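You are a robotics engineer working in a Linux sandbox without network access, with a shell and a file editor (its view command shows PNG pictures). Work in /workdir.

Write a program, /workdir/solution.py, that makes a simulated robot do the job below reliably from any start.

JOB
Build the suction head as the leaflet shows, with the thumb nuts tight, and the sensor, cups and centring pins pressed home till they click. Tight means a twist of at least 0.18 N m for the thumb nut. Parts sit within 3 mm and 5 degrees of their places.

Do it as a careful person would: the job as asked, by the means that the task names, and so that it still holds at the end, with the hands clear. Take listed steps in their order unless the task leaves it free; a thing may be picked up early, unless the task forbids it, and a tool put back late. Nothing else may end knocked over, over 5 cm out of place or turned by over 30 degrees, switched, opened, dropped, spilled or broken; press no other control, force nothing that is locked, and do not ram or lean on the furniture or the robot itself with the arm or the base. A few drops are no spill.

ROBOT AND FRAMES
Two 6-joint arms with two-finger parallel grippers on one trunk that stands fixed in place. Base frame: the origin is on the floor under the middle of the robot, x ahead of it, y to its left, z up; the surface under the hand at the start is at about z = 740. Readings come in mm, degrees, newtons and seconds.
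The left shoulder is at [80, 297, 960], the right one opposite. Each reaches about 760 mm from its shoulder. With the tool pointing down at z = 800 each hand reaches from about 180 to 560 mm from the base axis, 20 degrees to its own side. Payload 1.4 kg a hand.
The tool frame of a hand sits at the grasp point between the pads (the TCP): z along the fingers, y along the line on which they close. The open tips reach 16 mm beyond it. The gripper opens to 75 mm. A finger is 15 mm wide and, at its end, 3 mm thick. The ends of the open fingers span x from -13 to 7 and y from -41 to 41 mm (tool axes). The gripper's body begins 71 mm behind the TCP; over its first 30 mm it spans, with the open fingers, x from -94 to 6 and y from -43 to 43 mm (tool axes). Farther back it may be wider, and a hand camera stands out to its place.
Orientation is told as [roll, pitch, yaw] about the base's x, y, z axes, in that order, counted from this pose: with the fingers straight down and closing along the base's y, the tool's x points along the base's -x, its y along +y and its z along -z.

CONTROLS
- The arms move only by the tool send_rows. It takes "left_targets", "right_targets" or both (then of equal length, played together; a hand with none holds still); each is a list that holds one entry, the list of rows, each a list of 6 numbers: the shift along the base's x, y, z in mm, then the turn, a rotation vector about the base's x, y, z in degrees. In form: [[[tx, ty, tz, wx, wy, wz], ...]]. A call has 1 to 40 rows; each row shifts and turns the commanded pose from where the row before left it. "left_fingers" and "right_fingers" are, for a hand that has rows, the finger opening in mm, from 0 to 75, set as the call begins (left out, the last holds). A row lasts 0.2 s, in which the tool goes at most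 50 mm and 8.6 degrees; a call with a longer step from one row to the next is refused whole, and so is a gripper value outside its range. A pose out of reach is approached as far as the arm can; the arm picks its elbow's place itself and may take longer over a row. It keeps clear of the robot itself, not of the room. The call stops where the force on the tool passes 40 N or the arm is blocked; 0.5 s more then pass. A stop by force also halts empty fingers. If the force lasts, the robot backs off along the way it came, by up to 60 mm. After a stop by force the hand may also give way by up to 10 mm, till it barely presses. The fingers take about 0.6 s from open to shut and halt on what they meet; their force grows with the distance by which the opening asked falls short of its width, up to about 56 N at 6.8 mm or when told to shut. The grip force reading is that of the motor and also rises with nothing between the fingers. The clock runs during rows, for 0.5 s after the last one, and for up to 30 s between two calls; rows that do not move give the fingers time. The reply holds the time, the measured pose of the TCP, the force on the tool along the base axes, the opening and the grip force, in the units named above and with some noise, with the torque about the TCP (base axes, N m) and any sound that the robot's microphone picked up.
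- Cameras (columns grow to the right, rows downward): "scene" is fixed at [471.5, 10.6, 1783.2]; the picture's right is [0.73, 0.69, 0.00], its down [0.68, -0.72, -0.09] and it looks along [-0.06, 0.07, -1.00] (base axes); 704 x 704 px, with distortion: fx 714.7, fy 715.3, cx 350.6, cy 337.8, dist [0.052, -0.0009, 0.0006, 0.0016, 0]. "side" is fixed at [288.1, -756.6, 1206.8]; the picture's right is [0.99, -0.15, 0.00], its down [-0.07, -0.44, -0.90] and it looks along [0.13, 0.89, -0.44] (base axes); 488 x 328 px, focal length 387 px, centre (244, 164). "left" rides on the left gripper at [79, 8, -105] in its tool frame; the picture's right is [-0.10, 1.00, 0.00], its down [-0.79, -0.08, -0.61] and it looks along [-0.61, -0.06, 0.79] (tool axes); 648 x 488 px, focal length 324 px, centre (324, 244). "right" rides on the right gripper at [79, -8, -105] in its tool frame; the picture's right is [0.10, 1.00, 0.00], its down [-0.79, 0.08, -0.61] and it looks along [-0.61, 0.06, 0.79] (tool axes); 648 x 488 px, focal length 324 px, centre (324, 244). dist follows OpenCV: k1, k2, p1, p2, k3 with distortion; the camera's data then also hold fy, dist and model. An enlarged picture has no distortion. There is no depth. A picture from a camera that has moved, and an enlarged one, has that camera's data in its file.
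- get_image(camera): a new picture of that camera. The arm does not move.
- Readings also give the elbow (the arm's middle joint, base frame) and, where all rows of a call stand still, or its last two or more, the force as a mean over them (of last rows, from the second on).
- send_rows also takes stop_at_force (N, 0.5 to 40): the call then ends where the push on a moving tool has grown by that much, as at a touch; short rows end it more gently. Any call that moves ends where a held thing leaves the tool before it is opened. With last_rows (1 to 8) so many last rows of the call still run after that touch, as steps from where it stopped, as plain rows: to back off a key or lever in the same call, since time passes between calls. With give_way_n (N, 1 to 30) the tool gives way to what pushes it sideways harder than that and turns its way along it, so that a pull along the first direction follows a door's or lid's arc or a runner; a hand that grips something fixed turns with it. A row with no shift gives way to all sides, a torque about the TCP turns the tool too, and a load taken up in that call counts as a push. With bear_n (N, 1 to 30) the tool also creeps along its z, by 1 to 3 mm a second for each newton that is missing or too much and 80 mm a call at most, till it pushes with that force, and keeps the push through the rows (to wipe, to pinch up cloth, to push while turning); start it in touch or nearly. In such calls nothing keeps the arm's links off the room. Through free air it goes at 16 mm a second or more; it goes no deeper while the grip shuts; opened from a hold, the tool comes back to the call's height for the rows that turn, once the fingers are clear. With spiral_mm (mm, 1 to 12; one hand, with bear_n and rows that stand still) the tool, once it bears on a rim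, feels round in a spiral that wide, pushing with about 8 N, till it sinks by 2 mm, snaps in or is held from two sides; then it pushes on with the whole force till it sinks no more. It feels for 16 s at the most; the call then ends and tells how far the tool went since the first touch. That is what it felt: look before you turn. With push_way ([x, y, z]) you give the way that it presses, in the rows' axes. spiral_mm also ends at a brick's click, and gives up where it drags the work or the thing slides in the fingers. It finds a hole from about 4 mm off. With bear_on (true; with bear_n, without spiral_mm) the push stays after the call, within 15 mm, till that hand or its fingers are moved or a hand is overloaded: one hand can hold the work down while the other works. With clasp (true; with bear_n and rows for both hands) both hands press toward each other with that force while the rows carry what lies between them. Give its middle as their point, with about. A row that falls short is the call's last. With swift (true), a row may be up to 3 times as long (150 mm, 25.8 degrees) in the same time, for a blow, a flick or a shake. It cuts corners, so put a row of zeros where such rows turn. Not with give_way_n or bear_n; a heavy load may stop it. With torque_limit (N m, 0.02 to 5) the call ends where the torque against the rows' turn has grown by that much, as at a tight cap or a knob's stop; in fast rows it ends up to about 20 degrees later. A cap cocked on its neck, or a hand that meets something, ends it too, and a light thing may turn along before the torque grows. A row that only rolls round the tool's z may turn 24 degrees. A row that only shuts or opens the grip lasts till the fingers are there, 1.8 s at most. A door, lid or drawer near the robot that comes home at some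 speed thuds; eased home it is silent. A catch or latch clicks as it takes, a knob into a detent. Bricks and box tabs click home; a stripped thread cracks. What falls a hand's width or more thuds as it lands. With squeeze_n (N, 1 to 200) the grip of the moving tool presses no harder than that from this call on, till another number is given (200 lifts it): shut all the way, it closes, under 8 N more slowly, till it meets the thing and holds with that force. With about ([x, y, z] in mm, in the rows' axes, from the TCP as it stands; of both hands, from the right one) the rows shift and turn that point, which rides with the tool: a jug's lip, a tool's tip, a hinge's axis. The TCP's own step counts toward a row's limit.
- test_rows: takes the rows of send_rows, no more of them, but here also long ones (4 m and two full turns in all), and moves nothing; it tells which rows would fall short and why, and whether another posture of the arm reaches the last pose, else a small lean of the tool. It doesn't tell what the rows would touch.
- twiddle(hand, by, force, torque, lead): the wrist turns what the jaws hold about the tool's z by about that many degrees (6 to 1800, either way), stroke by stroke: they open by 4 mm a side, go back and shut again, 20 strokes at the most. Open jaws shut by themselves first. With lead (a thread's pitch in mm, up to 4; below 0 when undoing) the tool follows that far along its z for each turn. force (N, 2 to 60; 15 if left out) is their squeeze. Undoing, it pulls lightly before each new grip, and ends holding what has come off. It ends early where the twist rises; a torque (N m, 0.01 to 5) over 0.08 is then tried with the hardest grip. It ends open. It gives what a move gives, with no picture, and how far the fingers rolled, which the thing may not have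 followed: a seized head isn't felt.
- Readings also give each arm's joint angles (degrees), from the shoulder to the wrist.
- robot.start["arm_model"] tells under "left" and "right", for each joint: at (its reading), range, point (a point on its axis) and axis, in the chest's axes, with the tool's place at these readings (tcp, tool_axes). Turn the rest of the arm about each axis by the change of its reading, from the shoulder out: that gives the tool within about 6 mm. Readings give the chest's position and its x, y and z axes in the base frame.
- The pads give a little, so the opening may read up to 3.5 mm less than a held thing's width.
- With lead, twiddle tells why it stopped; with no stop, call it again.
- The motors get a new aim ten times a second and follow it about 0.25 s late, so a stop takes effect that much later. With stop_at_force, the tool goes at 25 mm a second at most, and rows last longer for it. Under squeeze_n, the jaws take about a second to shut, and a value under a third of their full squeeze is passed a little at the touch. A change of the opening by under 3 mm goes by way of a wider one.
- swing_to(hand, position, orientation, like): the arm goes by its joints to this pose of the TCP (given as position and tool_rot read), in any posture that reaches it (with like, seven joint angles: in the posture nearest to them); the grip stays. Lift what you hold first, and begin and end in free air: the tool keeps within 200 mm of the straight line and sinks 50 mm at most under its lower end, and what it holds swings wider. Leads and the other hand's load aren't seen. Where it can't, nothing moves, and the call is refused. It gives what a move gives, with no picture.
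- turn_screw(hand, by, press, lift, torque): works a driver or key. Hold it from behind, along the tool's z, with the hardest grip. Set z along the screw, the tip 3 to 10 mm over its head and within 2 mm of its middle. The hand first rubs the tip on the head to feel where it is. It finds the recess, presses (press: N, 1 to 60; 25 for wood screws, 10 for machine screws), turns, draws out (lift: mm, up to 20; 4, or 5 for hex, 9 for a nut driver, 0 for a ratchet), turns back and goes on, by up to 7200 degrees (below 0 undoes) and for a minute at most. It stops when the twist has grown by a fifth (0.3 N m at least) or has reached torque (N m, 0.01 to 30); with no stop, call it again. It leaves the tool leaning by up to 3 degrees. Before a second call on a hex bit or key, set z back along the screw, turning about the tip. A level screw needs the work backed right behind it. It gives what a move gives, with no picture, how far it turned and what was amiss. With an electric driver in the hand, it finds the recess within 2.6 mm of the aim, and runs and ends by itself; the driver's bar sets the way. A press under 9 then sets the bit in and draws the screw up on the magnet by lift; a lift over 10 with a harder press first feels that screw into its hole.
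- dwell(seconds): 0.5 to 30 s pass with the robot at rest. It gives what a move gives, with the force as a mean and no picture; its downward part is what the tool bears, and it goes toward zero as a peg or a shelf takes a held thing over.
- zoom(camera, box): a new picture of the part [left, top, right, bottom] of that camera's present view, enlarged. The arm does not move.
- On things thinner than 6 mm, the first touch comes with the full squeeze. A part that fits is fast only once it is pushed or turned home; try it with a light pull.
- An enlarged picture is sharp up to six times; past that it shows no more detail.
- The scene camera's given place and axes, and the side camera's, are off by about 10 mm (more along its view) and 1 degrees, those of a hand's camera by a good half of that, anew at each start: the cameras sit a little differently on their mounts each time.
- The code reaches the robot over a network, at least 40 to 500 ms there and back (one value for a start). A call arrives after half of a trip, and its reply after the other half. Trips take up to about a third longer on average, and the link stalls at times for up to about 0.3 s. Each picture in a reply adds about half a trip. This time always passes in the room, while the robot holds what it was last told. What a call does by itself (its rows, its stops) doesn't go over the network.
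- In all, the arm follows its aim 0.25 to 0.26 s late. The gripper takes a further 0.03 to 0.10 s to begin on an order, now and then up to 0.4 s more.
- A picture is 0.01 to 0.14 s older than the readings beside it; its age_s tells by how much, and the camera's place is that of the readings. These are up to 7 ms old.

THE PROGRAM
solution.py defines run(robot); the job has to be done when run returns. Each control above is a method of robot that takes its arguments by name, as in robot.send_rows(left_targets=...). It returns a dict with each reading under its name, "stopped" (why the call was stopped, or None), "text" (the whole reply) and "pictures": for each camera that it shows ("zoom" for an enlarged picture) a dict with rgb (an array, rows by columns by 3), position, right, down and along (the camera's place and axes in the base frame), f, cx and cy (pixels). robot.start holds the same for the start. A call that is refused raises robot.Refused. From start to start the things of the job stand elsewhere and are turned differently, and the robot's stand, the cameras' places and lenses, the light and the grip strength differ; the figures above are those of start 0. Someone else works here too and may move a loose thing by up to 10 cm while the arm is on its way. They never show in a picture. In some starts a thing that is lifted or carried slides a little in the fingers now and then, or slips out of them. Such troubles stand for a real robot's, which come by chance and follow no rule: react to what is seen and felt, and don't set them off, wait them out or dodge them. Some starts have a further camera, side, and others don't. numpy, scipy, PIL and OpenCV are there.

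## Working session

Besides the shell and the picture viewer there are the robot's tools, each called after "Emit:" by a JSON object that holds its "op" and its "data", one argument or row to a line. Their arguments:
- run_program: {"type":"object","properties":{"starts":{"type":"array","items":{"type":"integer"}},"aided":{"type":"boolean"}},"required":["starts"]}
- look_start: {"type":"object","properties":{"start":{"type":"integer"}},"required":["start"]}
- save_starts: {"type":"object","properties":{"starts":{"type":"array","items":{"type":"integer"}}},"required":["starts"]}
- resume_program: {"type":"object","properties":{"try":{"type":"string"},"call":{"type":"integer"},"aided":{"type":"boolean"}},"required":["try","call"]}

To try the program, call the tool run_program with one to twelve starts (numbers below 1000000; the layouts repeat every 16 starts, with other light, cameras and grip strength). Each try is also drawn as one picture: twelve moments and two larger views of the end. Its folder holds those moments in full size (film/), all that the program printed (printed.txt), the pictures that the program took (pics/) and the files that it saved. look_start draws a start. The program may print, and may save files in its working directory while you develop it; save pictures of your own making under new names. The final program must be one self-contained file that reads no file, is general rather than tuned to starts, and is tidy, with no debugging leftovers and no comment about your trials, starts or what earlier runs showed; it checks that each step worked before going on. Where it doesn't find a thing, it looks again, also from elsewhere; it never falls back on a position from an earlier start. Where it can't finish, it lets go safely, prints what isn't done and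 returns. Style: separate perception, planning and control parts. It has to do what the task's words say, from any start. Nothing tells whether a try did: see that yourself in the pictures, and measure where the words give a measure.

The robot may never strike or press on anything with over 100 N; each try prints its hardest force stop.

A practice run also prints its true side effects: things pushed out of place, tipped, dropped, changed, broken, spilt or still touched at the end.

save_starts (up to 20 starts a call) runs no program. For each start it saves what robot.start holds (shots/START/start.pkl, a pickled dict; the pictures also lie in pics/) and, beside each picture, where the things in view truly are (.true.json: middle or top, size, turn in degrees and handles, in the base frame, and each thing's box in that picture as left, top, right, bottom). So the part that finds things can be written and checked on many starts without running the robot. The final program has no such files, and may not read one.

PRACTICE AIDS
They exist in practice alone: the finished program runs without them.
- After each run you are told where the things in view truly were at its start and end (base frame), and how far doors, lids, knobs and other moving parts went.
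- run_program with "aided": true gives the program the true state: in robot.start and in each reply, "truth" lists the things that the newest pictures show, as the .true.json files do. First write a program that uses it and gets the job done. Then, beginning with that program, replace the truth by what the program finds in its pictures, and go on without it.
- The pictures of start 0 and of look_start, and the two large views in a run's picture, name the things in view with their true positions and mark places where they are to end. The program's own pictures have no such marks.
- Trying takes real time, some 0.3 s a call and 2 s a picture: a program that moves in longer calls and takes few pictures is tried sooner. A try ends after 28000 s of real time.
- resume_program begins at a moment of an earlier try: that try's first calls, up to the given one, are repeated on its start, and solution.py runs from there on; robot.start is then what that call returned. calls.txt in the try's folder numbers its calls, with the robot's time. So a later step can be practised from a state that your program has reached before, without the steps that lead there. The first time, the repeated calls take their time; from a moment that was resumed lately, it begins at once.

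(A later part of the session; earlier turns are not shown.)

```bash
cd /workdir && cat src/a_head.py src/b_geom.py src/c_shapes.py
```

```text
"""Builds the suction head of the leaflet with two arms.

The parts of this file, in order: geometry, the shapes of the things, perception, the model of
the arms, planning, control, and the job itself. Lengths are in mm and angles in degrees.
Poses are 4 x 4 matrices.
"""
import itertools
import math

import cv2
import numpy as np
from scipy.spatial import ConvexHull
from scipy.spatial.transform import Rotation

# ======================================================================================
# Geometry
# ======================================================================================

X, Y, Z = np.eye(3)


def unit(v):
    v = np.asarray(v, float)
    return v / max(np.linalg.norm(v), 1e-12)


def turn(vector):
    """Rotation matrix of a rotation vector in degrees."""
    return cv2.Rodrigues(np.radians(np.asarray(vector, float)))[0]


def turn_vector(R):
    return Rotation.from_matrix(R[:3, :3]).as_rotvec(degrees=True)


def turn_between(a, b):
    """The least rotation that takes direction a to direction b."""
    axis = np.cross(a, b)
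    if np.linalg.norm(axis) < 1e-9:
        axis = np.cross(a, X if abs(unit(a)[0]) < 0.9 else Y)
    return turn(unit(axis) * angle(a, b))


def angle(a, b):
    return math.degrees(math.acos(np.clip(unit(a) @ unit(b), -1, 1)))


def heading(v):
    return math.degrees(math.atan2(v[1], v[0]))


def wrap(degrees, period=360.0):
    return (degrees + period / 2) % period - period / 2


def pose(p=(0, 0, 0), R=None):
    T = np.eye(4)
    T[:3, 3] = p
    if R is not None:
        T[:3, :3] = R[:3, :3]
    return T


def inverse(T):
    return pose(-T[:3, :3].T @ T[:3, 3], T[:3, :3].T)


def apply(T, points):
    return np.asarray(points, float) @ T[:3, :3].T + T[:3, 3]


def shifted(T, by):
    return pose(T[:3, 3] + by, T)


def nudged(T, step, about=None):
    """T after a shift step[:3] and a turn step[3:] about a point (its own origin if none)."""
    about = T[:3, 3] if about is None else about
    R = turn(step[3:])
    return pose(R @ (T[:3, 3] - about) + about + step[:3], R @ T[:3, :3])


def step_between(A, B, about=None):
    """The step for which nudged(A, step, about) is B."""
    about = A[:3, 3] if about is None else about
    D = B @ inverse(A)
    return np.r_[apply(D, about) - about, turn_vector(D)]


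def cross_matrix(v):
    return np.array([[0, -v[2], v[1]], [v[2], 0, -v[0]], [-v[1], v[0], 0]])


def lever(offset):
    """Maps a step about one point to the same step about a point that much farther on."""
    J = np.eye(6)
    J[:3, 3:] = -cross_matrix(offset) * math.pi / 180
    return J


def turned(covariance, R):
    """The covariance of a step, told in other axes."""
    both = np.kron(np.eye(2), R[:3, :3])
    return both @ covariance @ both.T


def spread_of(shift, tilt, axes=np.eye(3)):
    """Covariance of a step whose parts along the given axes have these standard deviations."""
    return turned(np.diag(np.r_[np.ones(3) * shift, np.ones(3) * tilt] ** 2), axes)


class Lathe:
    """A body of revolution about z.

    The profile lists (radius, z) from the bottom up, with a third number where that corner is
    chamfered by so much. A chamfer of zero marks a soft bend, which shows only as an outline.
    rings are further circles that can be seen on it.
    """

    def __init__(self, profile, at=(0, 0, 0), rings=(), drawn=True):
        self.at, self.drawn = np.array(at, float), drawn
        self.rings = [(ring, "always", None) for ring in rings]
        bends = np.array([(0, profile[0][1]), *[p[:2] for p in profile], (0, profile[-1][1])], float)
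        outline = []
        for before, bend, after, (_, _, *chamfer) in zip(bends, bends[1:], bends[2:], profile):
            ways = np.array([unit(bend - before), unit(after - bend)])
            if not chamfer or not chamfer[0]:
                outline.append(bend)
                self.rings.append((bend, "outline" if chamfer else "always", ways))
                continue
            low, high = bend - chamfer[0] * ways[0], bend + chamfer[0] * ways[1]
            outline += [low, high]
            self.rings += [(low, "outline", np.array([ways[0], unit(high - low)])),
                           (high, "outline", np.array([unit(high - low), ways[1]])),
                           ((low + high) / 2, "crease", ways)]
        self.profile = np.array(outline)
        low, high = self.profile[:-1], self.profile[1:]
        walls = high[:, 1] > low[:, 1]
        self.r0, self.z0, self.z1 = low[walls, 0], low[walls, 1], high[walls, 1]
        self.slope = (high[walls, 0] - self.r0) / (self.z1 - self.z0)
        ring = np.array([[math.cos(a), math.sin(a), 0] for a in np.arange(12) * math.pi / 6])
        self.corners = np.vstack([ring * r + z * Z for r, z in bends[1:-1]]) + self.at

    def edges(self, eye, spacing):
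        """Points on the rims and on the outline as seen from eye, with their tangents."""
        points, tangents = [], []
        e = eye - self.at
        for (r, z), shows, ways in self.rings:
            a = np.arange(max(10, int(2 * math.pi * r / spacing)))
            cos, sin = np.cos(2 * math.pi / len(a) * a), np.sin(2 * math.pi / len(a) * a)
            if shows != "always":
                below, above = ways[:, 1:] * (e[0] * cos + e[1] * sin - r) - ways[:, :1] * (e[2] - z)
                keep = below * above < 0 if shows == "outline" \
                    else np.minimum(below, above) > 0.25 * np.linalg.norm(e)
                cos, sin = cos[keep], sin[keep]
            points.append(np.array([r * cos, r * sin, z + 0 * cos]).T)
            tangents.append(np.array([-sin, cos, 0 * cos]).T)
        for r, z0, z1, slope in zip(self.r0, self.z0, self.z1, self.slope):
            cosine = (r + slope * (e[2] - z0)) / max(math.hypot(e[0], e[1]), 1e-6)
            count = int((z1 - z0) / spacing + 0.5)
            if abs(cosine) > 0.97 or not count:
                continue
            rise = (np.arange(count) + 0.5) / count * (z1 - z0)
            for side in (-1, 1):
                a = math.atan2(e[1], e[0]) + side * math.acos(cosine)
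                out = np.array([math.cos(a), math.sin(a), 0])
                points.append(np.outer(r + slope * rise, out) + np.outer(z0 + rise, Z))
                tangents.append(np.tile(unit(slope * out + Z), (count, 1)))
        return np.vstack(points) + self.at, np.vstack(tangents)

    def hides(self, eye, points, grow):
        """Which sight lines from eye to the points pass through the body, grown by so much."""
        e = eye - self.at
        d = points - eye
        dz = np.where(np.abs(d[:, 2]) < 1e-6, 1e-6, d[:, 2])[:, None]
        ta, tb = (self.z0 - grow - e[2]) / dz, (self.z1 + grow - e[2]) / dz
        t0, t1 = np.maximum(np.minimum(ta, tb), 0), np.minimum(np.maximum(ta, tb), 1)
        r, dr = self.r0 + grow + self.slope * (e[2] - self.z0), self.slope * dz
        a = (d[:, :2] ** 2).sum(1)[:, None] - dr ** 2
        b = (d[:, :2] @ e[:2])[:, None] - r * dr
        c = e[:2] @ e[:2] - r ** 2
        middle = np.clip(-b / np.where(a > 1e-9, a, 1e-9), t0, t1)
        least = np.minimum.reduce([(a * t + 2 * b) * t + c for t in (t0, t1, middle)])
        return ((t0 < t1) & (least < 0)).any(1)

    def skin(self, spacing):
        """Points all over the surface."""
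        outline = np.vstack([(0, self.profile[0, 1]), self.profile, (0, self.profile[-1, 1])])
        points = []
        for a, b in zip(outline, outline[1:]):
            for r, z in np.linspace(a, b, int(np.linalg.norm(b - a) / spacing) + 2)[:-1]:
                around = np.linspace(0, 2 * math.pi, int(2 * math.pi * r / spacing) + 2)[:-1]
                points.append(np.c_[r * np.cos(around), r * np.sin(around), z + 0 * around])
        return np.vstack(points) + self.at

    def distance(self, points):
        """Distance of points from the body, roughly; below zero inside it."""
        p = points - self.at
        z = np.clip(p[:, 2:], self.z0, self.z1)
        out = np.hypot(p[:, :1], p[:, 1:2]) - self.r0 - self.slope * (z - self.z0)
        return np.where(out > 0, np.hypot(out, p[:, 2:] - z),
                        np.where(z == p[:, 2:], out, np.abs(p[:, 2:] - z))).min(1)


class Solid:
    """The convex hull of some corners."""

    def __init__(self, corners, lines=None, drawn=True):
        hull = ConvexHull(corners)
        self.corners = hull.points[hull.vertices]
        self.planes = np.unique(hull.equations.round(5), axis=0)
        self.faces = hull.points[hull.simplices]
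        self.drawn = drawn
        if lines is None:
            lines = [hull.points[np.delete(face, k)]
                     for i, face in enumerate(hull.simplices) for k, j in enumerate(hull.neighbors[i])
                     if i < j and hull.equations[i, :3] @ hull.equations[j, :3] < 0.9]
        self.lines = np.array(lines, float)

    def edges(self, eye, spacing):
        points, tangents = [], []
        for a, b in self.lines:
            count = max(1, int(np.linalg.norm(b - a) / spacing / 1.5))
            points.append(a + np.outer((np.arange(count) + 0.5) / count, b - a))
            tangents.append(np.tile(unit(b - a), (count, 1)))
        return np.vstack(points), np.vstack(tangents)

    def hides(self, eye, points, grow):
        height = self.planes[:, :3] @ eye + self.planes[:, 3] - grow
        rate = (points - eye) @ self.planes[:, :3].T
        t = -height / np.where(np.abs(rate) < 1e-9, 1e-9, rate)
        enter = np.where(rate < 0, t, 0).max(1)
        leave = np.where(rate >= 0, t, 1).min(1)
        return np.maximum(enter, 0) < np.minimum(leave, 1)

    def skin(self, spacing):
        points = []
        for face in self.faces:
            sides = np.linalg.norm(np.roll(face, 1, 0) - np.roll(face, 2, 0), axis=1)
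            apex, b, c = np.roll(face, -sides.argmin(), 0)
            for share in np.linspace(0, 1, int(sides.max() / spacing) + 2):
                count = int(share * sides.min() / spacing) + 2
                points.append(apex + share * (np.linspace(b, c, count) - apex))
        return np.vstack(points)

    def distance(self, points):
        return (points @ self.planes[:, :3].T + self.planes[:, 3]).max(1)


def box(xs, ys, zs, **more):
    return Solid(list(itertools.product(xs, ys, zs)), **more)


class Shape:
    """A rigid body made of lathes and solids."""

    def __init__(self, *pieces):
        self.pieces = pieces
        self.corners = np.vstack([piece.corners for piece in pieces])
        self.middle = (self.corners.min(0) + self.corners.max(0)) / 2
        self.radius = np.linalg.norm(self.corners - self.middle, axis=1).max()
        self._skins = {}

    def skin(self, spacing):
        """Points on the surface, about so far apart; the corners are among them."""
        if spacing not in self._skins:
            points = np.vstack([piece.skin(spacing) for piece in self.pieces])
            points = points[self.distance(points) > -0.5]
            points = points[np.argsort(-np.linalg.norm(points - self.middle, axis=1))]
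            _, first = np.unique((points / (0.8 * spacing)).round(), axis=0, return_index=True)
            self._skins[spacing] = points[first]
        return self._skins[spacing]

    def edges(self, eye, spacing):
        found = [piece.edges(eye, spacing) for piece in self.pieces if piece.drawn]
        return np.vstack([f[0] for f in found]), np.vstack([f[1] for f in found])

    def hides(self, eye, points, grow=-0.15):
        hidden = np.zeros(len(points), bool)
        d = points - eye
        t = np.clip(d @ (self.middle - eye) / (d * d).sum(1), 0, 1)
        near = np.linalg.norm(eye + d * t[:, None] - self.middle, axis=1) < self.radius + 3
        if near.any():
            hidden[near] = np.any([piece.hides(eye, points[near], grow) for piece in self.pieces], 0)
        return hidden

    def distance(self, points):
        return np.min([piece.distance(points) for piece in self.pieces], 0)


# ======================================================================================
# The shapes of the things. Each has its origin in the middle of its underside.
# ======================================================================================

SIDES = (-1, 1)
TABLE = 740.0
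PLATE_TOP, SOCKET_TOP, DOWEL_TOP, STUD_TOP, TRAY_TOP = 14.0, 34.0, 26.0, 90.0, 12.0
STUDS = [(100.0 * i, 55.0 * j) for i in SIDES for j in SIDES]
BUSHINGS = [(102.5 * i, 0.0) for i in SIDES]
COLLAR, BLOCK_PLACE = (38.0, 0.0), (-28.0, 0.0)
BARBS, BAR_TOP, BARB_FOOT, BARB_TOP = (-55.0, 0.0, 55.0), 15.7, 23.7, 32.8
SENSOR_HOLDER, PIN_HOLDERS = (95.0, -35.0), [(0.0, 30.0 * i) for i in SIDES]


def post(place, radius, low, high, chamfer=0.6):
    return Lathe([(radius, low), (radius, high, chamfer)], (*place, 0))


def tube(place, radius, bore, low, high, chamfer=0.5):
    return Lathe([(radius, low), (radius, high, chamfer)], (*place, 0), rings=[(bore, high)])


def hole(place, radius, z):
    return Lathe([(radius, z - 0.01, 0), (radius, z)], (*place, 0))


def hexagon(place, radius, low, high):
    return Solid([(place[0] + radius * math.sin(a), place[1] + radius * math.cos(a), z)
                  for a in np.arange(6) * math.pi / 3 for z in (low, high)])


class Kind:
    """A sort of thing.

    period is the least turn about z after which it looks the same, 0 if it is round. A reversible
    one also looks the same upside down. tilts are the turns from upright in which one that is not
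    round may lie. deck is the corner of a flat top on which other things may lie. tints are the colours that it
    shows: ranges of log(red / green), log(blue / green) and brightness, in even light.
    """

    def __init__(self, name, count, *pieces, tints, period=0, reversible=False, tilts=(), deck=None):
        self.name, self.count, self.shape, self.tints = name, count, Shape(*pieces), tints
        self.period, self.reversible, self.deck = period, reversible, deck
        self.tilts = [turn(tilt) for tilt in (0 * Z, *tilts)]
        self.height = self.shape.corners[:, 2].max()

    def turns(self, step):
        """The rotations after which it looks the same; for a round one, so many degrees apart."""
        spins = [turn(yaw * Z) for yaw in np.arange(0, 360, self.period or step)]
        flips = [np.eye(3), turn(180 * X)][:1 + self.reversible]
        return np.array([nudged(np.eye(4), np.r_[0, 0, 0, turn_vector(flip @ spin)], self.height / 2 * Z)
                         for flip in flips for spin in spins])


GREEN = ((-0.25, -0.085), (-0.22, -0.06), (45, 190))
PALE = ((-0.08, 0.12), (-0.2, 0.08), (105, 400))
DARK = ((-0.16, 0.1), (-0.2, 0.1), (0, 115))
RED = ((0.45, 2), (-0.5, 0.2), (30, 300))
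ORANGE = ((0.3, 1), (-2, -0.5), (60, 300))
BRASS = ((-0.03, 0.3), (-0.9, -0.2), (25, 300))
GLARE = ((-0.1, 0.2), (-0.5, 0.05), (190, 400))
BLUE = ((-1.2, -0.2), (0.32, 1), (35, 250))
NAVY = ((-0.6, -0.05), (0.07, 0.5), (0, 130))

FRAME = Kind("frame", 1,
             *[box((-119.9, 119.9), (40 * s, 69.8 * s), (6.4, PLATE_TOP)) for s in SIDES],
             *[box(xs, (-40, 40), (6.4, PLATE_TOP)) for xs in ((-119.9, -85), (-66, 60), (85, 119.9))],
             *[Lathe([(3.95, PLATE_TOP), (3.95, 75.2), (3.95, 87.9, 0), (3.0, 89.8)], (*place, 0))
               for place in STUDS],
             *[tube(place, 9.9, 5.2, PLATE_TOP, 33.8, 0.3) for place in BUSHINGS],
             tube(COLLAR, 10.85, 6.3, PLATE_TOP, SOCKET_TOP, 0.3),
             *[post((BLOCK_PLACE[0] + 19 * s, 0), 2.85, PLATE_TOP, DOWEL_TOP, 1.0) for s in SIDES],
             tints=[PALE], period=360, deck=(120, 70, PLATE_TOP))
SENSOR_TRAY = Kind("sensor tray", 1, box((-145, 145), (-65, 65), (0, TRAY_TOP)),
                   *[post((x, 30 * s), 2.8, TRAY_TOP, 21) for x in (-110, -55, 0) for s in SIDES],
                   tube(SENSOR_HOLDER, 10.7, 6.4, TRAY_TOP, 31.7),
                   tints=[DARK], period=360, deck=(145, 65, TRAY_TOP))
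PIN_TRAY = Kind("pin tray", 1, box((-145, 145), (-65, 65), (0, TRAY_TOP)),
                *[post((x, 30 * s), 4.0, TRAY_TOP, 26.4) for x in (55, 110) for s in SIDES],
                *[tube(place, 9.6, 5.4, TRAY_TOP, 31.5) for place in PIN_HOLDERS],
                tints=[DARK], period=360, deck=(145, 65, TRAY_TOP))
SENSOR = Kind("sensor", 1, Lathe([(5.95, 0, 0.7), (5.95, 68), (5.95, 82, 0.7)]),
              tints=[DARK, ORANGE])
BLOCK = Kind("vacuum block", 1, box((-27.9, 27.9), (-17.9, 17.9), (0.2, 29.8)),
             *[hole((19 * s, 0), 3.45, 29.8) for s in SIDES],
             *[tube((0, 9 * s), 5.05, 1.8, 37.8, 41) for s in SIDES],
             *[Lathe([(5.5, 30), (5.5, 37)], (0, 9 * s, 0), drawn=False) for s in SIDES],
             tints=[NAVY], period=180,
             tilts=[s * tilt for s in SIDES for tilt in (18 * X, 18 * Y, 90 * X, 90 * Y, 160 * Y)])
SLEEVE = Kind("spacer sleeve", 4,
              Lathe([(8.93, 0, 0.4), (8.93, 44.4, 0.4)], rings=[(4.58, 0), (4.58, 44.4)]),
              tints=[DARK], reversible=True)
RAIL = Kind("cup rail", 2, box((-115, 115), (-13.8, 13.8), (0, BAR_TOP)),
            *[hole((100 * s, 0), 4.85, BAR_TOP) for s in SIDES],
            *[hexagon((x, 0), 7.5, BAR_TOP, BARB_FOOT) for x in BARBS],
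            *[post((x, 0), 2.65, BARB_FOOT, BARB_TOP, 0.7) for x in BARBS],
            tints=[RED], period=180, tilts=[90 * X, -90 * X])
NUT = Kind("thumb nut", 4, Lathe([(8.83, 0), (8.83, 4.65), (12.63, 4.65, 0.2), (12.63, 16.73, 0.2)],
                                 rings=[(4.3, 0), (4.3, 16.73)]),
           tints=[BRASS, GLARE])
CUP = Kind("suction cup", 6, Lathe([(6.8, 0), (6.8, 9.5, 0), (11.2, 14), (7, 17.2, 0), (11.2, 21.5),
                                    (7, 24, 0), (12, 27.2, 0), (12, 28)], rings=[(2.6, 0)]),
           tints=[BLUE])
PIN = Kind("centring pin", 2,
           Lathe([(4.97, 0, 1.1), (4.97, 20.2), (7.5, 20.2), (7.5, 95.6, 0), (2, 112)]),
           tints=[PALE])
HOLDERS = {SENSOR: (SENSOR_TRAY, [SENSOR_HOLDER]), PIN: (PIN_TRAY, PIN_HOLDERS)}

# The robot's own body from above: ((middle, half length) in x and in y, top).
PLATFORM = [(((20, 145), (0, 435)), 865), *[(((60, 55), (300 * s, 55)), 1020) for s in SIDES],
            (((-60, 40), (0, 40)), 1500)]

# The gripper, in the tool frame.
FINGERTIP, WIDE_OPEN = 16.0, 75.0


def finger_shape(side):
    """One finger, with its pad on the plane y = 0. It is a plate that widens toward the palm."""
    stations = ((FINGERTIP, -6.1, 0, 2.85), (-10.7, -28.8, 0.7, 7.6), (-46.5, -63.5, 3.9, 22.5))
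    tip, knee, root = np.array([[(x, side * y, z) for x in (6.3, back) for y in (inner, outer)]
                                for z, back, inner, outer in stations])
    return Shape(Solid(np.r_[tip, knee], lines=[(tip[1], knee[1]), (tip[2], knee[2]),
                                                (tip[0], tip[1]), (tip[0], tip[2])]),
                 Solid(np.r_[knee, root], lines=[(knee[1], root[1]),
                                                 (knee[2], (knee[2] + root[2]) / 2)]),
                 Solid([(x, side * y, z) for y in (4, 24)
                        for x, z in ((7, -46.5), (-64, -46.5), (-95, -54), (-95, -70), (7, -70))],
                       drawn=False))


FINGERS = [finger_shape(side) for side in SIDES]
PALM = Shape(box((-95, 7), (-43, 43), (-102, -64)), Lathe([(32, -165), (32, -100)], (-44, 0, 0)))
WRIST = Shape(box((-85, 30), (-45, 45), (-265, -150)))
CAMERA = Shape(box((65, 103), (-26, 26), (-133, -91)), box((0, 80), (-14, 14), (-135, -108)))


def fingers_at(opening):
    return [(shape, pose(Y * side * (opening / 2 - 0.1))) for shape, side in zip(FINGERS, SIDES)]
```

```bash
cd /workdir && cat src/d_fit.py
```

```text
# ======================================================================================
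# Perception: pictures, and fitting shapes to their edges
# ======================================================================================

class View:
    """One picture with its lens. Things in it are told in the camera's own frame."""

    def __init__(self, picture):
        self.rgb = np.ascontiguousarray(picture["rgb"])
        self.f = float(picture["f"])
        self.centre = np.array([picture["cx"], picture["cy"]], float) - 0.5
        self.size = np.array(self.rgb.shape[1::-1])
        axes = np.c_[picture["right"], picture["down"], picture["along"]]
        self.told = pose(picture["position"], Rotation.from_matrix(axes).as_matrix())
        self.tone = cv2.GaussianBlur(self.rgb.astype(np.float32), (0, 0), 0.8)
        self._slopes = {}

    def lens(self):
        return np.array([[self.f, 0, self.centre[0]], [0, self.f, self.centre[1]], [0, 0, 1]])

    def project(self, points):
        points = np.asarray(points, float)
        return self.f * points[..., :2] / np.maximum(points[..., 2:], 1e-3) + self.centre

    def ray(self, pixel):
        return np.r_[(np.asarray(pixel, float) - self.centre) / self.f, 1]

    def holds(self, pixels, border=3):
        return ((pixels >= border) & (pixels <= self.size - 1 - border)).all(-1)

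    def sample(self, image, pixels):
        pixels = np.asarray(pixels, np.float32)
        grid = pixels.reshape(len(pixels), -1, 2)
        values = cv2.remap(image, grid, None, cv2.INTER_LINEAR, borderMode=cv2.BORDER_REPLICATE)
        return values.reshape(pixels.shape[:-1] + image.shape[2:])

    def slopes(self, stride):
        """How clear an edge lies near each stride-th pixel, for eight directions of its normal."""
        if stride not in self._slopes:
            xx, xy, yy = np.zeros((3,) + self.rgb.shape[:2], np.float32)
            for channel in range(3):
                soft = cv2.GaussianBlur(16 * np.sqrt(self.tone[..., channel] + 6), (0, 0), 0.8)
                gx, gy = (cv2.Sobel(soft, cv2.CV_32F, k, 1 - k, scale=1 / 8) for k in (1, 0))
                xx, xy, yy = xx + gx * gx, xy + gx * gy, yy + gy * gy
            power = xx + yy + 1e-6
            clear, maps = 255 * power / (power + 16), []
            kernel = np.ones((2 * (stride // 2) + 3,) * 2, np.uint8)
            for k in range(8):
                c, s = math.cos(k * math.pi / 8), math.sin(k * math.pi / 8)
                share = (c * c * xx + 2 * c * s * xy + s * s * yy) / power
                along = (clear * cv2.pow(share, 6)).astype(np.uint8)
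                maps.append(cv2.blur(cv2.dilate(along, kernel), (stride | 3,) * 2)[::stride, ::stride])
            self._slopes[stride] = np.array(maps)
        return self._slopes[stride]


def visible_edges(view, shape, T, screens=(), spacing=5.0):
    """Edge points of a shape at T that the camera sees: places, pixels and normals in the picture.

    screens are (shape, pose) of the things that may stand in front of it.
    """
    eye = inverse(T)[:3, 3]
    step = spacing * max(np.linalg.norm(eye - shape.middle), 60) / view.f
    local, tangents = shape.edges(eye, step)
    points = apply(T, local)
    keep = (points[:, 2] > 25) & view.holds(view.project(points))
    local, tangents, points = local[keep], tangents[keep], points[keep]
    keep = ~shape.hides(eye, local)
    for other, at in screens:
        if keep.any():
            back = inverse(at)
            keep[keep] = ~other.hides(back[:3, 3], apply(back, points[keep]), 0.8)
    points, tangents = points[keep], tangents[keep] @ T[:3, :3].T
    pixels = view.project(points)
    along = view.project(points + 0.01 * tangents) - pixels
    along /= np.linalg.norm(along, axis=1, keepdims=True) + 1e-12
    return points, pixels, np.c_[-along[:, 1], along[:, 0]]


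def edge_candidates(view, pixels, normals, reach, count=4):
    """The clearest edges across each pixel: their offsets along the normal and their weights."""
    offsets = np.arange(-reach - 2, reach + 3)
    line = pixels[:, None] + offsets[:, None] * normals[:, None]
    along = np.c_[normals[:, 1], -normals[:, 0]][:, None]
    tones = sum(view.sample(view.tone, line + k * along) for k in (-1.5, 0, 1.5)) / 3
    slope = np.linalg.norm(tones[:, 2:] - tones[:, :-2], axis=2) / 2
    left, mid, right = slope[:, :-2], slope[:, 1:-1], slope[:, 2:]
    peaks = np.where((mid >= left) & (mid > right), mid, 0)
    best = np.argsort(-peaks, axis=1)[:, :count]
    left, mid, right, peak = (np.take_along_axis(a, best, 1) for a in (left, mid, right, peaks))
    where = best - reach + np.clip((left - right) / (2 * (left - 2 * mid + right) - 1e-9), -0.5, 0.5)
    peak *= 8 / np.sqrt(np.take_along_axis(tones[:, 2:-2].mean(2), best, 1) + 6)
    return where, peak ** 2 / (peak ** 2 + 3.5 ** 2) * (peak > 1.2)


class Sighting:
    """What a fit found: the pose, how well the edges bear it out and how much they tell.

    information is the inverse covariance of a step about the point `about`. support is the share
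    of the count of edge points that were found. evidence also grows with the length of those
    edges, and so tells between poses that show more or fewer of them.
    """

    def __init__(self, T, about, information, support=0.0, count=0, evidence=0.0):
        self.T, self.about, self.information = T, about, information
        self.support, self.count, self.evidence = support, count, evidence


def fit(views, things, T, spread, screens=(), reach=8, about=None, rounds=3, expected=None):
    """Fits the pose T of a group of things, each (shape, pose in the group), to the views' edges.

    All views are from one camera at one place. spread is the covariance of the likely step from
    the expected pose (T if none), about the point `about`; reach is how many pixels off the edges
    may be at T.
    """
    start, prior = T if expected is None else expected, np.linalg.inv(spread)
    if about is None:
        about = apply(start @ things[0][1], things[0][0].middle)
    anchor = apply(inverse(start), about)
    finest = max(view.f for view in views)
    for stage in range(rounds):
        now = reach * (3.0 / reach) ** (stage / max(rounds - 1, 1)) if reach > 3 else 3
        rows = []
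        for view in views:
            span = max(3, int(now * view.f / finest + 0.5))
            for k, (shape, at) in enumerate(things):
                others = [(s, T @ a) for j, (s, a) in enumerate(things) if j != k]
                points, pixels, normals = visible_edges(view, shape, T @ at, others + list(screens))
                if len(points):
                    where, weight = edge_candidates(view, pixels, normals, span)
                    where += ((pixels - view.centre) * normals).sum(1)[:, None]
                    rows.append((apply(inverse(T), points), normals, where, weight,
                                 np.full(len(points), view.f), np.full(len(points), span)))
        if not rows:
            return Sighting(T, about, np.zeros((6, 6)))
        local, normals, where, weight, f, span = (np.concatenate(a) for a in zip(*rows))
        for width in (0.55, 0.45, 0.36, 0.3, 0.25):
            p, centre = apply(T, local), apply(T, anchor)
            flat = (p[:, :2] * normals).sum(1) / p[:, 2]
            miss = where - (f * flat)[:, None]
            sigma = np.maximum(span * width, 0.9)[:, None]
            likely = weight * np.exp(-0.5 * (miss / sigma) ** 2)
            total = likely.sum(1)
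            trust = total / (total + 0.15)
            miss = (likely * miss).sum(1) / (total + 1e-9)
            slope = np.c_[normals, -flat] * (f / p[:, 2])[:, None]
            J = np.c_[slope, np.cross(p - centre, slope) * math.pi / 180]
            weighted = J * (trust / (2.0 * sigma[:, 0]) ** 2)[:, None]
            information = weighted.T @ J
            step = np.linalg.solve(information + prior,
                                   weighted.T @ miss - prior @ step_between(start, T, about))
            T = nudged(T, step, centre)
    cells = np.c_[p[:, :2] * (f / p[:, 2] / 5)[:, None], np.abs(normals[:, 0]) > 0.7, f].round()
    _, which, crowd = np.unique(cells, axis=0, return_inverse=True, return_counts=True)
    girth = 2 * math.pi * things[0][0].radius * sum(view.f for view in views) / p[:, 2].mean() / 5
    return Sighting(T, apply(T, anchor), information, float(likely.max(1).mean()), len(local),
                    float(((likely.max(1) - 0.35) / crowd[which.ravel()]).sum() / girth))


def slide(maps, layers, cells, reach):
    """The mean of the maps' layers under a pattern of cells, for every shift within reach."""
    shifts, (u, v) = np.arange(-reach, reach + 1), cells.round().astype(int).T
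    _, height, width = maps.shape
    rows = ((v[:, None] + shifts).clip(0, height - 1) + layers[:, None] * height) * width
    columns = (u[:, None] + shifts).clip(0, width - 1)
    total = maps.ravel()[rows[:, :, None] + columns[:, None, :]].sum(0, dtype=np.uint16)
    return total / np.float32(255 * max(len(cells), 1))


class Pattern:
    """The picture of a shape as a pattern of edges, with probes just inside and outside it."""

    def __init__(self, view, shape, T, screens, spacing):
        _, pixels, normals = visible_edges(view, shape, T, screens, spacing)
        every = len(pixels) // 120 + 1
        self.view, self.middle = view, view.project(apply(T, shape.middle))
        self.offsets, self.normals = pixels[::every] - self.middle, normals[::every]
        self.ways = np.arctan2(self.normals[:, 1], self.normals[:, 0]) * 8 / math.pi
        self.shape, self.T, self.probes = shape, T, None

    def edge_match(self, roll, stride, reach):
        cells = (self.middle + self.offsets @ turn(roll * Z)[:2, :2].T) / stride
        return slide(self.view.slopes(stride), np.round(self.ways + roll / 22.5).astype(int) % 8, cells, reach)

    def tint_match(self, tint, roll, stride, reach):
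        """How well a map of a colour, with a cell for each stride, fills the outline and ends there."""
        if self.probes is None:
            view, back = self.view, inverse(self.T)
            probes = np.vstack([self.offsets + side * 2.5 * view.f / self.T[2, 3] * self.normals
                                for side in SIDES])
            far = np.c_[(probes + self.middle - view.centre) / view.f, np.ones(len(probes))] * 3000
            inside = self.shape.hides(back[:3, 3], apply(back, far))
            self.probes = probes[inside][::2], probes[~inside]
        within, beyond = (slide(tint[None], np.zeros(len(probes), int),
                                (self.middle + probes @ turn(roll * Z)[:2, :2].T) / stride, reach)
                          for probes in self.probes)
        return 0.5 * within - 0.25 * beyond


def search(view, shape, guesses, screens, reach, stride, rolls=(0,), tint=None, each=1):
    """Slides and rolls the pictures of a shape at the guessed poses over a view, up to reach pixels.

    Gives the poses that match best, the best first.
    """
    peaks, steps = [], int(reach / stride + 0.5)
    for T in guesses:
        pattern = Pattern(view, shape, T, screens, 5.0 + stride)
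        for roll in rolls if len(pattern.ways) > 7 else ():
            score = pattern.edge_match(roll, stride, steps)
            if tint is not None:
                score += pattern.tint_match(tint, roll, stride, steps)
            for _ in range(each):
                _, best, _, (u, v) = cv2.minMaxLoc(score)
                cv2.circle(score, (u, v), 3, -1, -1)
                peaks.append((best, T, roll, pattern.middle, stride * (np.array([u, v]) - steps)))
    for _, T, roll, middle, shift in sorted(peaks, key=lambda peak: -peak[0]):
        ray = unit(view.ray(middle))
        yield pose(R=turn_between(ray, view.ray(middle + shift)) @ turn(ray * roll)) @ T


def any_attitude(kind, middle):
    """Poses of a round thing with its middle there which, rolled about the line of sight, are all
    that it can have; and those rolls."""
    step = min(math.degrees(6 / kind.shape.radius), 22.5)
    facing = turn_between(Z, -middle)
    attitudes = [facing @ turn(aspect * Y) for aspect in np.arange(10, 91 if kind.reversible else 171, 20)]
    return [pose(middle - R @ kind.shape.middle, R) for R in attitudes], np.arange(0, 360, step)
```

```bash
cd /workdir && cat src/f_arm.py src/g_world.py src/h_eyes.py
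```

```text
# ======================================================================================
# The model of the arms: their linkage, and how far they truly are from where they read
# ======================================================================================

HANDS = ("left", "right")
TOOL_DOWN = np.diag([-1.0, 1.0, -1.0])


def turns_about(axis, degrees):
    """Rotation matrices about base axis 0, 1 or 2, for an array of angles."""
    c, s = np.cos(np.radians(degrees)), np.sin(np.radians(degrees))
    R = np.zeros(np.shape(c) + (3, 3))
    i, j = (axis + 1) % 3, (axis + 2) % 3
    R[..., axis, axis], R[..., i, i], R[..., j, j], R[..., i, j], R[..., j, i] = 1, c, c, -s, s
    return R


def poses(p, R):
    """Poses from arrays of places and rotations."""
    T = np.zeros(np.broadcast_shapes(np.shape(p)[:-1], np.shape(R)[:-2]) + (4, 4))
    T[..., :3, :3], T[..., :3, 3], T[..., 3, 3] = R, p, 1
    return T


class Linkage:
    """The six joints of one arm. All methods also take arrays of joint sets or poses."""

    LOW = np.array([-148.0, -88, 24, -88, 2, -118])
    HIGH = np.array([173.0, 118, 175, 88, 178, 118])
    OFFSET, UPPER, FORE, BEND, NECK = 20.0, 264.0, 252.25, 13.76, 73.9
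    TO_TCP = np.array([44.0, 0, 166.3])

    def __init__(self, hand):
        self.mirror = 1 if hand == "right" else -1
        self.shoulder = np.array([60.0, -300 * self.mirror, 960])

    def chain(self, q):
        """The places of the shoulder, the elbow and the two wrist joints."""
        swing = np.radians(self.mirror * q[..., :1])
        out = np.cos(swing) * X + np.sin(swing) * Y
        pitches = np.radians(np.cumsum(q[..., 1:4], -1) - (0, self.BEND, 0))[..., None]
        links = (np.sin(pitches) * out[..., None, :] + np.cos(pitches) * Z) \
            * np.array([[self.UPPER], [self.FORE], [self.NECK]])
        first = (self.shoulder + self.OFFSET * out)[..., None, :]
        return np.cumsum(np.concatenate([first, links], -2), -2)

    def pose(self, q):
        R = (turns_about(2, self.mirror * q[..., 0]) @ turns_about(1, q[..., 1:4].sum(-1) - 180)
             @ turns_about(0, self.mirror * (90 - q[..., 4]))
             @ turns_about(2, -self.mirror * q[..., 5]) @ TOOL_DOWN)
        return poses(self.chain(q)[..., 3, :] + R @ self.TO_TCP, R)

    def joints(self, T):
        """The joints for a pose; not a number where it is too far."""
        wrist = T[..., :3, 3] - T[..., :3, :3] @ self.TO_TCP - self.shoulder
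        swing = np.degrees(np.arctan2(wrist[..., 1], wrist[..., 0]))
        M = turns_about(2, -swing) @ T[..., :3, :3] @ TOOL_DOWN
        pitch = np.arctan2(M[..., 0, 2], M[..., 2, 2]) + math.pi
        out = np.hypot(wrist[..., 0], wrist[..., 1]) - self.OFFSET - self.NECK * np.sin(pitch)
        up = wrist[..., 2] - self.NECK * np.cos(pitch)
        cosine = (out ** 2 + up ** 2 - self.UPPER ** 2 - self.FORE ** 2) / (2 * self.UPPER * self.FORE)
        elbow = np.arccos(np.where(np.abs(cosine) < 1, cosine, np.nan))
        lift = np.arctan2(out, up) - np.arctan2(self.FORE * np.sin(elbow),
                                                self.UPPER + self.FORE * np.cos(elbow))
        yaw = np.arcsin(np.clip(M[..., 1, 2], -1, 1))
        roll = np.arctan2(M[..., 1, 0], M[..., 1, 1])
        q = np.degrees(np.stack([self.mirror * np.radians(swing), lift, elbow, pitch - lift - elbow,
                                 self.mirror * yaw, -self.mirror * roll], -1))
        return q + (0, 0, self.BEND, -self.BEND, 90, 0)

    def slack(self, q):
        """How many degrees the joints are inside their ranges."""
        return np.nan_to_num(np.minimum(q - self.LOW, self.HIGH - q).min(-1), nan=-90)


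class Calibration:
    """A Kalman filter over the errors of both arms and the place of the frame.

    For each arm it holds the joints' offsets and sag, the error of the hand camera's mount and a
    remainder that is forgotten as the arm moves on. It learns from every sight of the frame.
    """

    BASE, FRAME_PLACE = slice(0, 6), slice(6, 9)
    JOINTS, TOOL, MOUNT, REST = slice(0, 9), slice(9, 15), slice(15, 21), slice(21, 27)
    REST_SPREAD = np.array([0.8, 0.8, 0.8, 0.2, 0.2, 0.2])
    PIVOT = np.array([450.0, 0, 740])

    def __init__(self):
        self.links = {hand: Linkage(hand) for hand in HANDS}
        self.frame_at_first = np.eye(4)
        per_arm = np.r_[[2.5] * 6, [1.0] * 3, [1.0] * 3, [0.3] * 3, [5.0] * 3, [0.4] * 3,
                        self.REST_SPREAD]
        spread = np.r_[20, 20, 8, 0.3, 0.3, 1.2, [0.01] * 3, per_arm, per_arm]
        self.x, self.P = np.zeros(len(spread)), np.diag(spread ** 2)
        self.own = {hand: 9 + 27 * k + np.arange(27) for k, hand in enumerate(HANDS)}

    def _parts(self, hand, x):
        own = x[self.own[hand]]
        before = nudged(np.eye(4), x[self.BASE], self.PIVOT)
        after = nudged(np.eye(4), own[self.TOOL] + own[self.REST])
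        return before, own[self.JOINTS], after

    def _bend(self, hand, q, errors):
        """How far the links stand from the joints' readings."""
        chain = self.links[hand].chain(q)
        out = np.linalg.norm((chain - chain[..., 3:, :])[..., :2], axis=-1)
        pitch = np.radians(q[..., 1:4].sum(-1))
        loads = np.stack([out[..., 0] / 400 - 1, out[..., 1] / 250 - 1, np.sin(pitch)], -1)
        return errors[:6] + (loads * errors[6:]) @ np.eye(6)[1:4]

    def tool(self, hand, q, x=None):
        """The true pose of the tool at these joint readings."""
        before, errors, after = self._parts(hand, self.x if x is None else x)
        return before @ self.links[hand].pose(q + self._bend(hand, q, errors)) @ after

    def joints(self, hand, T):
        """The joint readings at which the tool truly has this pose."""
        before, errors, after = self._parts(hand, self.x)
        links = self.links[hand].joints(inverse(before) @ T @ inverse(after))
        return links - self._bend(hand, links - self._bend(hand, links, errors), errors)

    def mount(self, hand, x=None):
        """The pose of the hand camera in the tool frame."""
        s = self.links[hand].mirror
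        right, along = unit([0.0972 * s, 0.9953, 0]), unit([-0.6096, 0.0595 * s, 0.7905])
        down = unit(np.cross(along, right))
        nominal = pose([79.3, -7.75 * s, -104.6], np.c_[np.cross(down, along), down, along])
        return nudged(nominal, (self.x if x is None else x)[self.own[hand]][self.MOUNT])

    def camera(self, hand, q, x=None):
        return self.tool(hand, q, x) @ self.mount(hand, x)

    def frame(self, x=None):
        dx, dy, yaw = (self.x if x is None else x)[self.FRAME_PLACE]
        return nudged(self.frame_at_first, np.array([dx, dy, 0, 0, 0, yaw]))

    def _slopes(self, seen, about):
        """How the pose seen(x) changes with the state, as steps about a point."""
        T = seen(self.x)
        return np.array([step_between(T, seen(self.x + 1e-3 * d), about) / 1e-3
                         for d in np.eye(len(self.x))]).T

    def expect(self, seen, about):
        """The covariance of the pose seen(x), which is one as a camera sees it."""
        H = self._slopes(seen, about)
        return H @ self.P @ H.T

    def learn(self, seen, sighting, floor):
        """Takes in a sighting of the pose seen(x); floor is the covariance it can't get under."""
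        noise = np.linalg.inv(sighting.information + 1e-6 * np.eye(6)) + floor
        before = self.x.copy()
        for _ in range(2):
            H = self._slopes(seen, sighting.about)
            back = step_between(sighting.T, seen(self.x), sighting.about)
            gain = self.P @ H.T @ np.linalg.inv(H @ self.P @ H.T + noise)
            self.x = before + gain @ (H @ (self.x - before) - back)
        self.P -= gain @ H @ self.P
        self.P = (self.P + self.P.T) / 2

    def arm_moved(self, hand, degrees):
        keep = 0.9 * math.exp(-degrees / 60)
        rest = self.own[hand][self.REST]
        self.x[rest] *= keep
        self.P[rest] *= keep
        self.P[:, rest] *= keep
        self.P[rest, rest] += (1 - keep ** 2) * self.REST_SPREAD ** 2

    def frame_disturbed(self, shift, yaw):
        at = np.arange(len(self.x))[self.FRAME_PLACE]
        self.P[at, at] += np.array([shift, shift, yaw]) ** 2


    def frame_seen_at(self, T, first):
        """Takes the frame's pose from the fixed camera. The first one defines the world's axes."""
        if first or np.abs(step_between(self.frame(), T)).max() > 1.0:
            at = np.arange(len(self.x))[self.FRAME_PLACE]
            self.frame_at_first, self.x[at], self.P[at], self.P[:, at] = T, 0, 0, 0
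            self.frame_disturbed(*((0.01, 0.01) if first else (0.7, 0.3)))
# ======================================================================================
# What is known of the workplace
# ======================================================================================

class Thing:
    """A thing with its pose on the table, on the frame or in a hand.

    doubt is the covariance of a step about its middle, in the axes of what carries it.
    """

    def __init__(self, kind, local, doubt, carrier="table"):
        self.kind, self.local, self.doubt, self.carrier = kind, local, doubt, carrier


def resting(kind, R, camera, ray, floor):
    """The pose in which a thing, so turned, lies on the floor with its middle on a camera's ray."""
    way, corners = camera[:3, :3] @ ray, (kind.shape.corners - kind.shape.middle) @ R.T
    height = TABLE + kind.shape.middle[2]
    for _ in range(0 if kind.deck else 2):
        middle = camera[:3, 3] + way * (height - camera[2, 3]) / way[2]
        height = (floor(corners + middle) - corners[:, 2]).max()
    return pose(camera[:3, 3] + way * (height - camera[2, 3]) / way[2] - R @ kind.shape.middle, R)


def settled(R):
    """A rotation, set upright, level or upside down if it nearly is."""
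    axis = R[:3, 2]
    nearest = max((Z, -Z, unit(axis * (1, 1, 0))), key=lambda way: way @ axis)
    return (turn_between(axis, nearest) if angle(axis, nearest) < 12 else np.eye(3)) @ R[:3, :3]


def disc(radius):
    return cv2.getStructuringElement(cv2.MORPH_ELLIPSE, (2 * int(radius) + 1,) * 2)


class Terrain:
    """A map of how high everything stands, in cells of 2 mm."""

    CELL, CORNER, SIZE = 2.0, np.array([-140.0, -760.0]), np.array([540, 760])
    MARGINS = (2, 6, 12, 20)

    def __init__(self, world, but=()):
        self.heights = world.ground.copy()
        shapes = [(thing.kind.shape, world.pose(thing)) for thing in world.things
                  if thing.carrier not in HANDS and thing not in but]
        points = np.vstack([apply(T, shape.skin(2.0)) for shape, T in shapes])
        np.maximum.at(self.heights.ravel(), self.cells(points), np.float32(points[:, 2]))
        grown, self.grown = self.heights, []
        for more in np.diff((0, *self.MARGINS)):
            grown = cv2.dilate(grown, disc(more / self.CELL))
            self.grown.append(grown.ravel())

    @classmethod
    def places(cls):
        cells = np.indices(cls.SIZE).transpose(1, 2, 0) * cls.CELL + cls.CORNER
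        return np.dstack([cells, np.full(cls.SIZE, TABLE)])

    @classmethod
    def cells(cls, points):
        rows, columns = (((points[..., k] - np.float32(cls.CORNER[k])) / cls.CELL + 0.5)
                         .astype(np.int32).clip(0, cls.SIZE[k] - 1) for k in (0, 1))
        return rows * np.int32(cls.SIZE[1]) + columns

    def gaps(self, tools, points):
        """For each margin and pose, how far the lowest of these points of a tool is above the map."""
        placed = (np.float32(tools[:, :3]).reshape(-1, 4) @ np.float32(np.c_[points, np.ones(len(points))]).T)
        placed = placed.reshape(len(tools), 3, -1).transpose(0, 2, 1)
        cells = self.cells(placed)
        return np.array([(placed[..., 2] - grown[cells]).min(1) for grown in self.grown])


class Body:
    """The link to the robot, with its newest readings."""

    def __init__(self, robot):
        self.robot, self.readings = robot, dict(robot.start)

    def call(self, control, **arguments):
        reply = getattr(self.robot, control)(**arguments)
        self.readings.update((key, value) for key, value in reply.items() if key != "pictures")
        return reply

    def joints(self, hand):
        """The joint angles, from the tool's pose, which is read more finely than they are."""
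        R = Rotation.from_euler("xyz", self.readings[hand + "_tool_rot"], degrees=True).as_matrix()
        fine = Linkage(hand).joints(pose(self.readings[hand + "_position"], R @ TOOL_DOWN))
        coarse = np.delete(np.array(self.readings[hand + "_joint angles"], float), 2)
        return fine if np.abs(fine - coarse).max() < 1.5 else coarse

    def opening(self, hand):
        return float(self.readings[hand + "_opening"])


class World:
    """The things, and where they and the hands are."""

    def __init__(self, body):
        self.body, self.calibration = body, Calibration()
        self.frame = Thing(FRAME, np.eye(4), np.zeros((6, 6)), "frame")
        self.things = [self.frame]
        self.table_top = self.ground = None

    def carrier_pose(self, carrier):
        if carrier in HANDS:
            return self.calibration.tool(carrier, self.body.joints(carrier))
        return self.calibration.frame() if carrier == "frame" else np.eye(4)

    def pose(self, thing):
        return self.carrier_pose(thing.carrier) @ thing.local

    def hand_over(self, thing, carrier, T=None):
        """Notes that something else now carries a thing, where it is or at the pose T."""
        T = self.pose(thing) if T is None else T
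        change = inverse(self.carrier_pose(carrier)) @ self.carrier_pose(thing.carrier)
        thing.local, thing.doubt = inverse(self.carrier_pose(carrier)) @ T, turned(thing.doubt, change)
        thing.carrier = carrier

    def load(self, hand):
        return next((thing for thing in self.things if thing.carrier == hand), None)

    def floor(self, points):
        """The height of the table, or of the deck that is well under each point."""
        heights = np.full(len(points), TABLE)
        for thing in self.things:
            if thing.kind.deck:
                local = np.abs(apply(inverse(self.pose(thing)), points))
                heights[(local[:, :2] + 2.5 < thing.kind.deck[:2]).all(1)] = TABLE + thing.kind.deck[2]
        return heights

    def likelihood(self, kind, T):
        """A bonus for a usual way to lie, and a penalty for leaning with nothing to lean on."""
        tilt = angle(T[:3, 2], Z * (np.sign(T[2, 2]) if kind.reversible else 1))
        if abs(wrap(tilt, 90)) < 10:
            return 0.06 if tilt < 45 else 0.0
        around = apply(T, kind.shape.middle) + (kind.shape.radius + 6) * turns_about(2, np.arange(0, 360, 30)) @ X
        return -0.04 if np.ptp(self.floor(around)) else -0.2

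    def clashes(self, kind, T):
        """Whether a thing of this kind at T would be where another one is."""
        middle = kind.shape.middle
        core = apply(T, np.vstack([middle, middle + 0.5 * (kind.shape.skin(kind.shape.radius / 5) - middle)]))
        for other in self.things:
            local = apply(inverse(self.pose(other)), core)
            if np.linalg.norm(local[0] - other.kind.shape.middle) < kind.shape.radius + other.kind.shape.radius:
                inside = other.kind.shape.distance(local) < 0.5
                if other.kind.deck and not kind.deck:
                    inside &= local[:, 2] > other.kind.deck[2] + 2
                if inside.mean() > 0.06:
                    return True
        return False

    def gripper(self, hand):
        """The shapes of a hand, in its tool frame."""
        return fingers_at(self.body.opening(hand)) + [(PALM, np.eye(4))]

    def screens(self, camera, but=()):
        """All that may hide something from a camera, in the camera's frame."""
        back = inverse(camera)
        found = [(t.kind.shape, back @ self.pose(t)) for t in self.things if t not in but]
        for hand in HANDS:
            tool = back @ self.carrier_pose(hand)
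            found += [(shape, tool @ at) for shape, at in self.gripper(hand)]
        return found

# ======================================================================================
# Perception: looking with the hand cameras
# ======================================================================================

class Eye:
    """The camera on one hand."""

    def __init__(self, world, hand):
        self.world, self.hand, self.calibration = world, hand, world.calibration
        self.views = []

    def camera(self, x=None):
        return self.calibration.camera(self.hand, self.world.body.joints(self.hand), x)

    def look(self, closely_at=None, radius=30.0):
        """Takes a picture, and an enlarged one of a ball round a point if one is given."""
        body = self.world.body
        self.views = [View(body.call("get_image", camera=self.hand)["pictures"][self.hand])]
        if closely_at is not None:
            view, point = self.views[0], apply(inverse(self.camera()), closely_at)
            times = np.clip(view.size[1] / 2 / (view.f * radius / max(point[2], 50)), 1.5, 4)
            half = view.size / times / 2
            middle = np.clip(view.project(point), half, view.size - half)
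            part = [int(v) for v in np.r_[middle - half, middle + half]]
            self.views.append(View(body.call("zoom", camera=self.hand, box=part)["pictures"]["zoom"]))

    def _best_fit(self, group, T, doubt, screens, about):
        """Fits a group in the newest pictures, searching as widely as the doubt asks for."""
        wide, finest = self.views[0], max(view.f for view in self.views)
        points = apply(T @ group[0][1], group[0][0].corners[::5])
        slips = [np.sqrt(np.trace((lever(p - about) @ doubt @ lever(p - about).T)[:3, :3]))
                 / max(p[2], 80) for p in points[:: max(1, len(points) // 8)]]
        reach = float(np.clip(2.5 * wide.f * np.median(slips), 4, 60))
        starts = [T]
        if reach > 7:
            rolls = (-6, -3, 0, 3, 6) if reach > 30 else (0,)
            starts += search(wide, group, T, screens, int(reach), rolls)
        found = max((fit([wide], group, start, doubt, screens, 7, about, expected=T) for start in starts),
                    key=lambda sighting: sighting.support)
        if len(self.views) > 1:
            found = fit(self.views, group, found.T, doubt, screens, int(2.5 * finest / wide.f), about,
                        expected=T)
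        return found

    def learn_mount(self):
        """Finds the camera's place on the hand from the fingers' outlines."""
        def seen(x):
            return inverse(self.calibration.mount(self.hand, x))

        T = seen(self.calibration.x)
        about, fingers = T[:3, 3], fingers_at(self.world.body.opening(self.hand))
        doubt = self.calibration.expect(seen, about)
        found = max((fit(self.views, fingers, shifted(T, (dx, dy, 0)), doubt, (), 9, about, expected=T)
                     for dx in (-8, -3, 3, 8) for dy in (-8, -3, 3, 8)), key=lambda s: s.support)
        if found.support > 0.5:
            self.calibration.learn(seen, found, spread_of(0.1, 0.2))
        return found.support > 0.5

    def learn_from_frame(self):
        """Corrects the calibration by the frame, if that is well in view."""
        def seen(x):
            return inverse(self.camera(x)) @ self.calibration.frame(x)

        T = seen(self.calibration.x)
        about = T[:3, 3]
        screens = self.world.screens(self.camera(), but=[self.world.frame])
        found = self._best_fit([(FRAME.shape, np.eye(4))], T, self.calibration.expect(seen, about),
                               screens, about)
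        good = found.support > 0.5 and found.count > 80
        if good:
            self.calibration.learn(seen, found, spread_of(0.1, 0.04))
        return good

    def sight(self, thing, doubt=None, local=None):
        """Fits a thing in the newest pictures, from where it is thought to be."""
        to_camera = inverse(self.camera()) @ self.world.carrier_pose(thing.carrier)
        T = to_camera @ (thing.local if local is None else local)
        about = apply(T, thing.kind.shape.middle)
        doubt = turned(thing.doubt if doubt is None else doubt, to_camera)
        found = self._best_fit([(thing.kind.shape, np.eye(4))], T, doubt,
                               self.world.screens(self.camera(), but=[thing]), about)
        found.local = inverse(to_camera) @ found.T
        found.doubt = turned(np.linalg.inv(found.information + np.linalg.inv(doubt)), inverse(to_camera))
        return found
```

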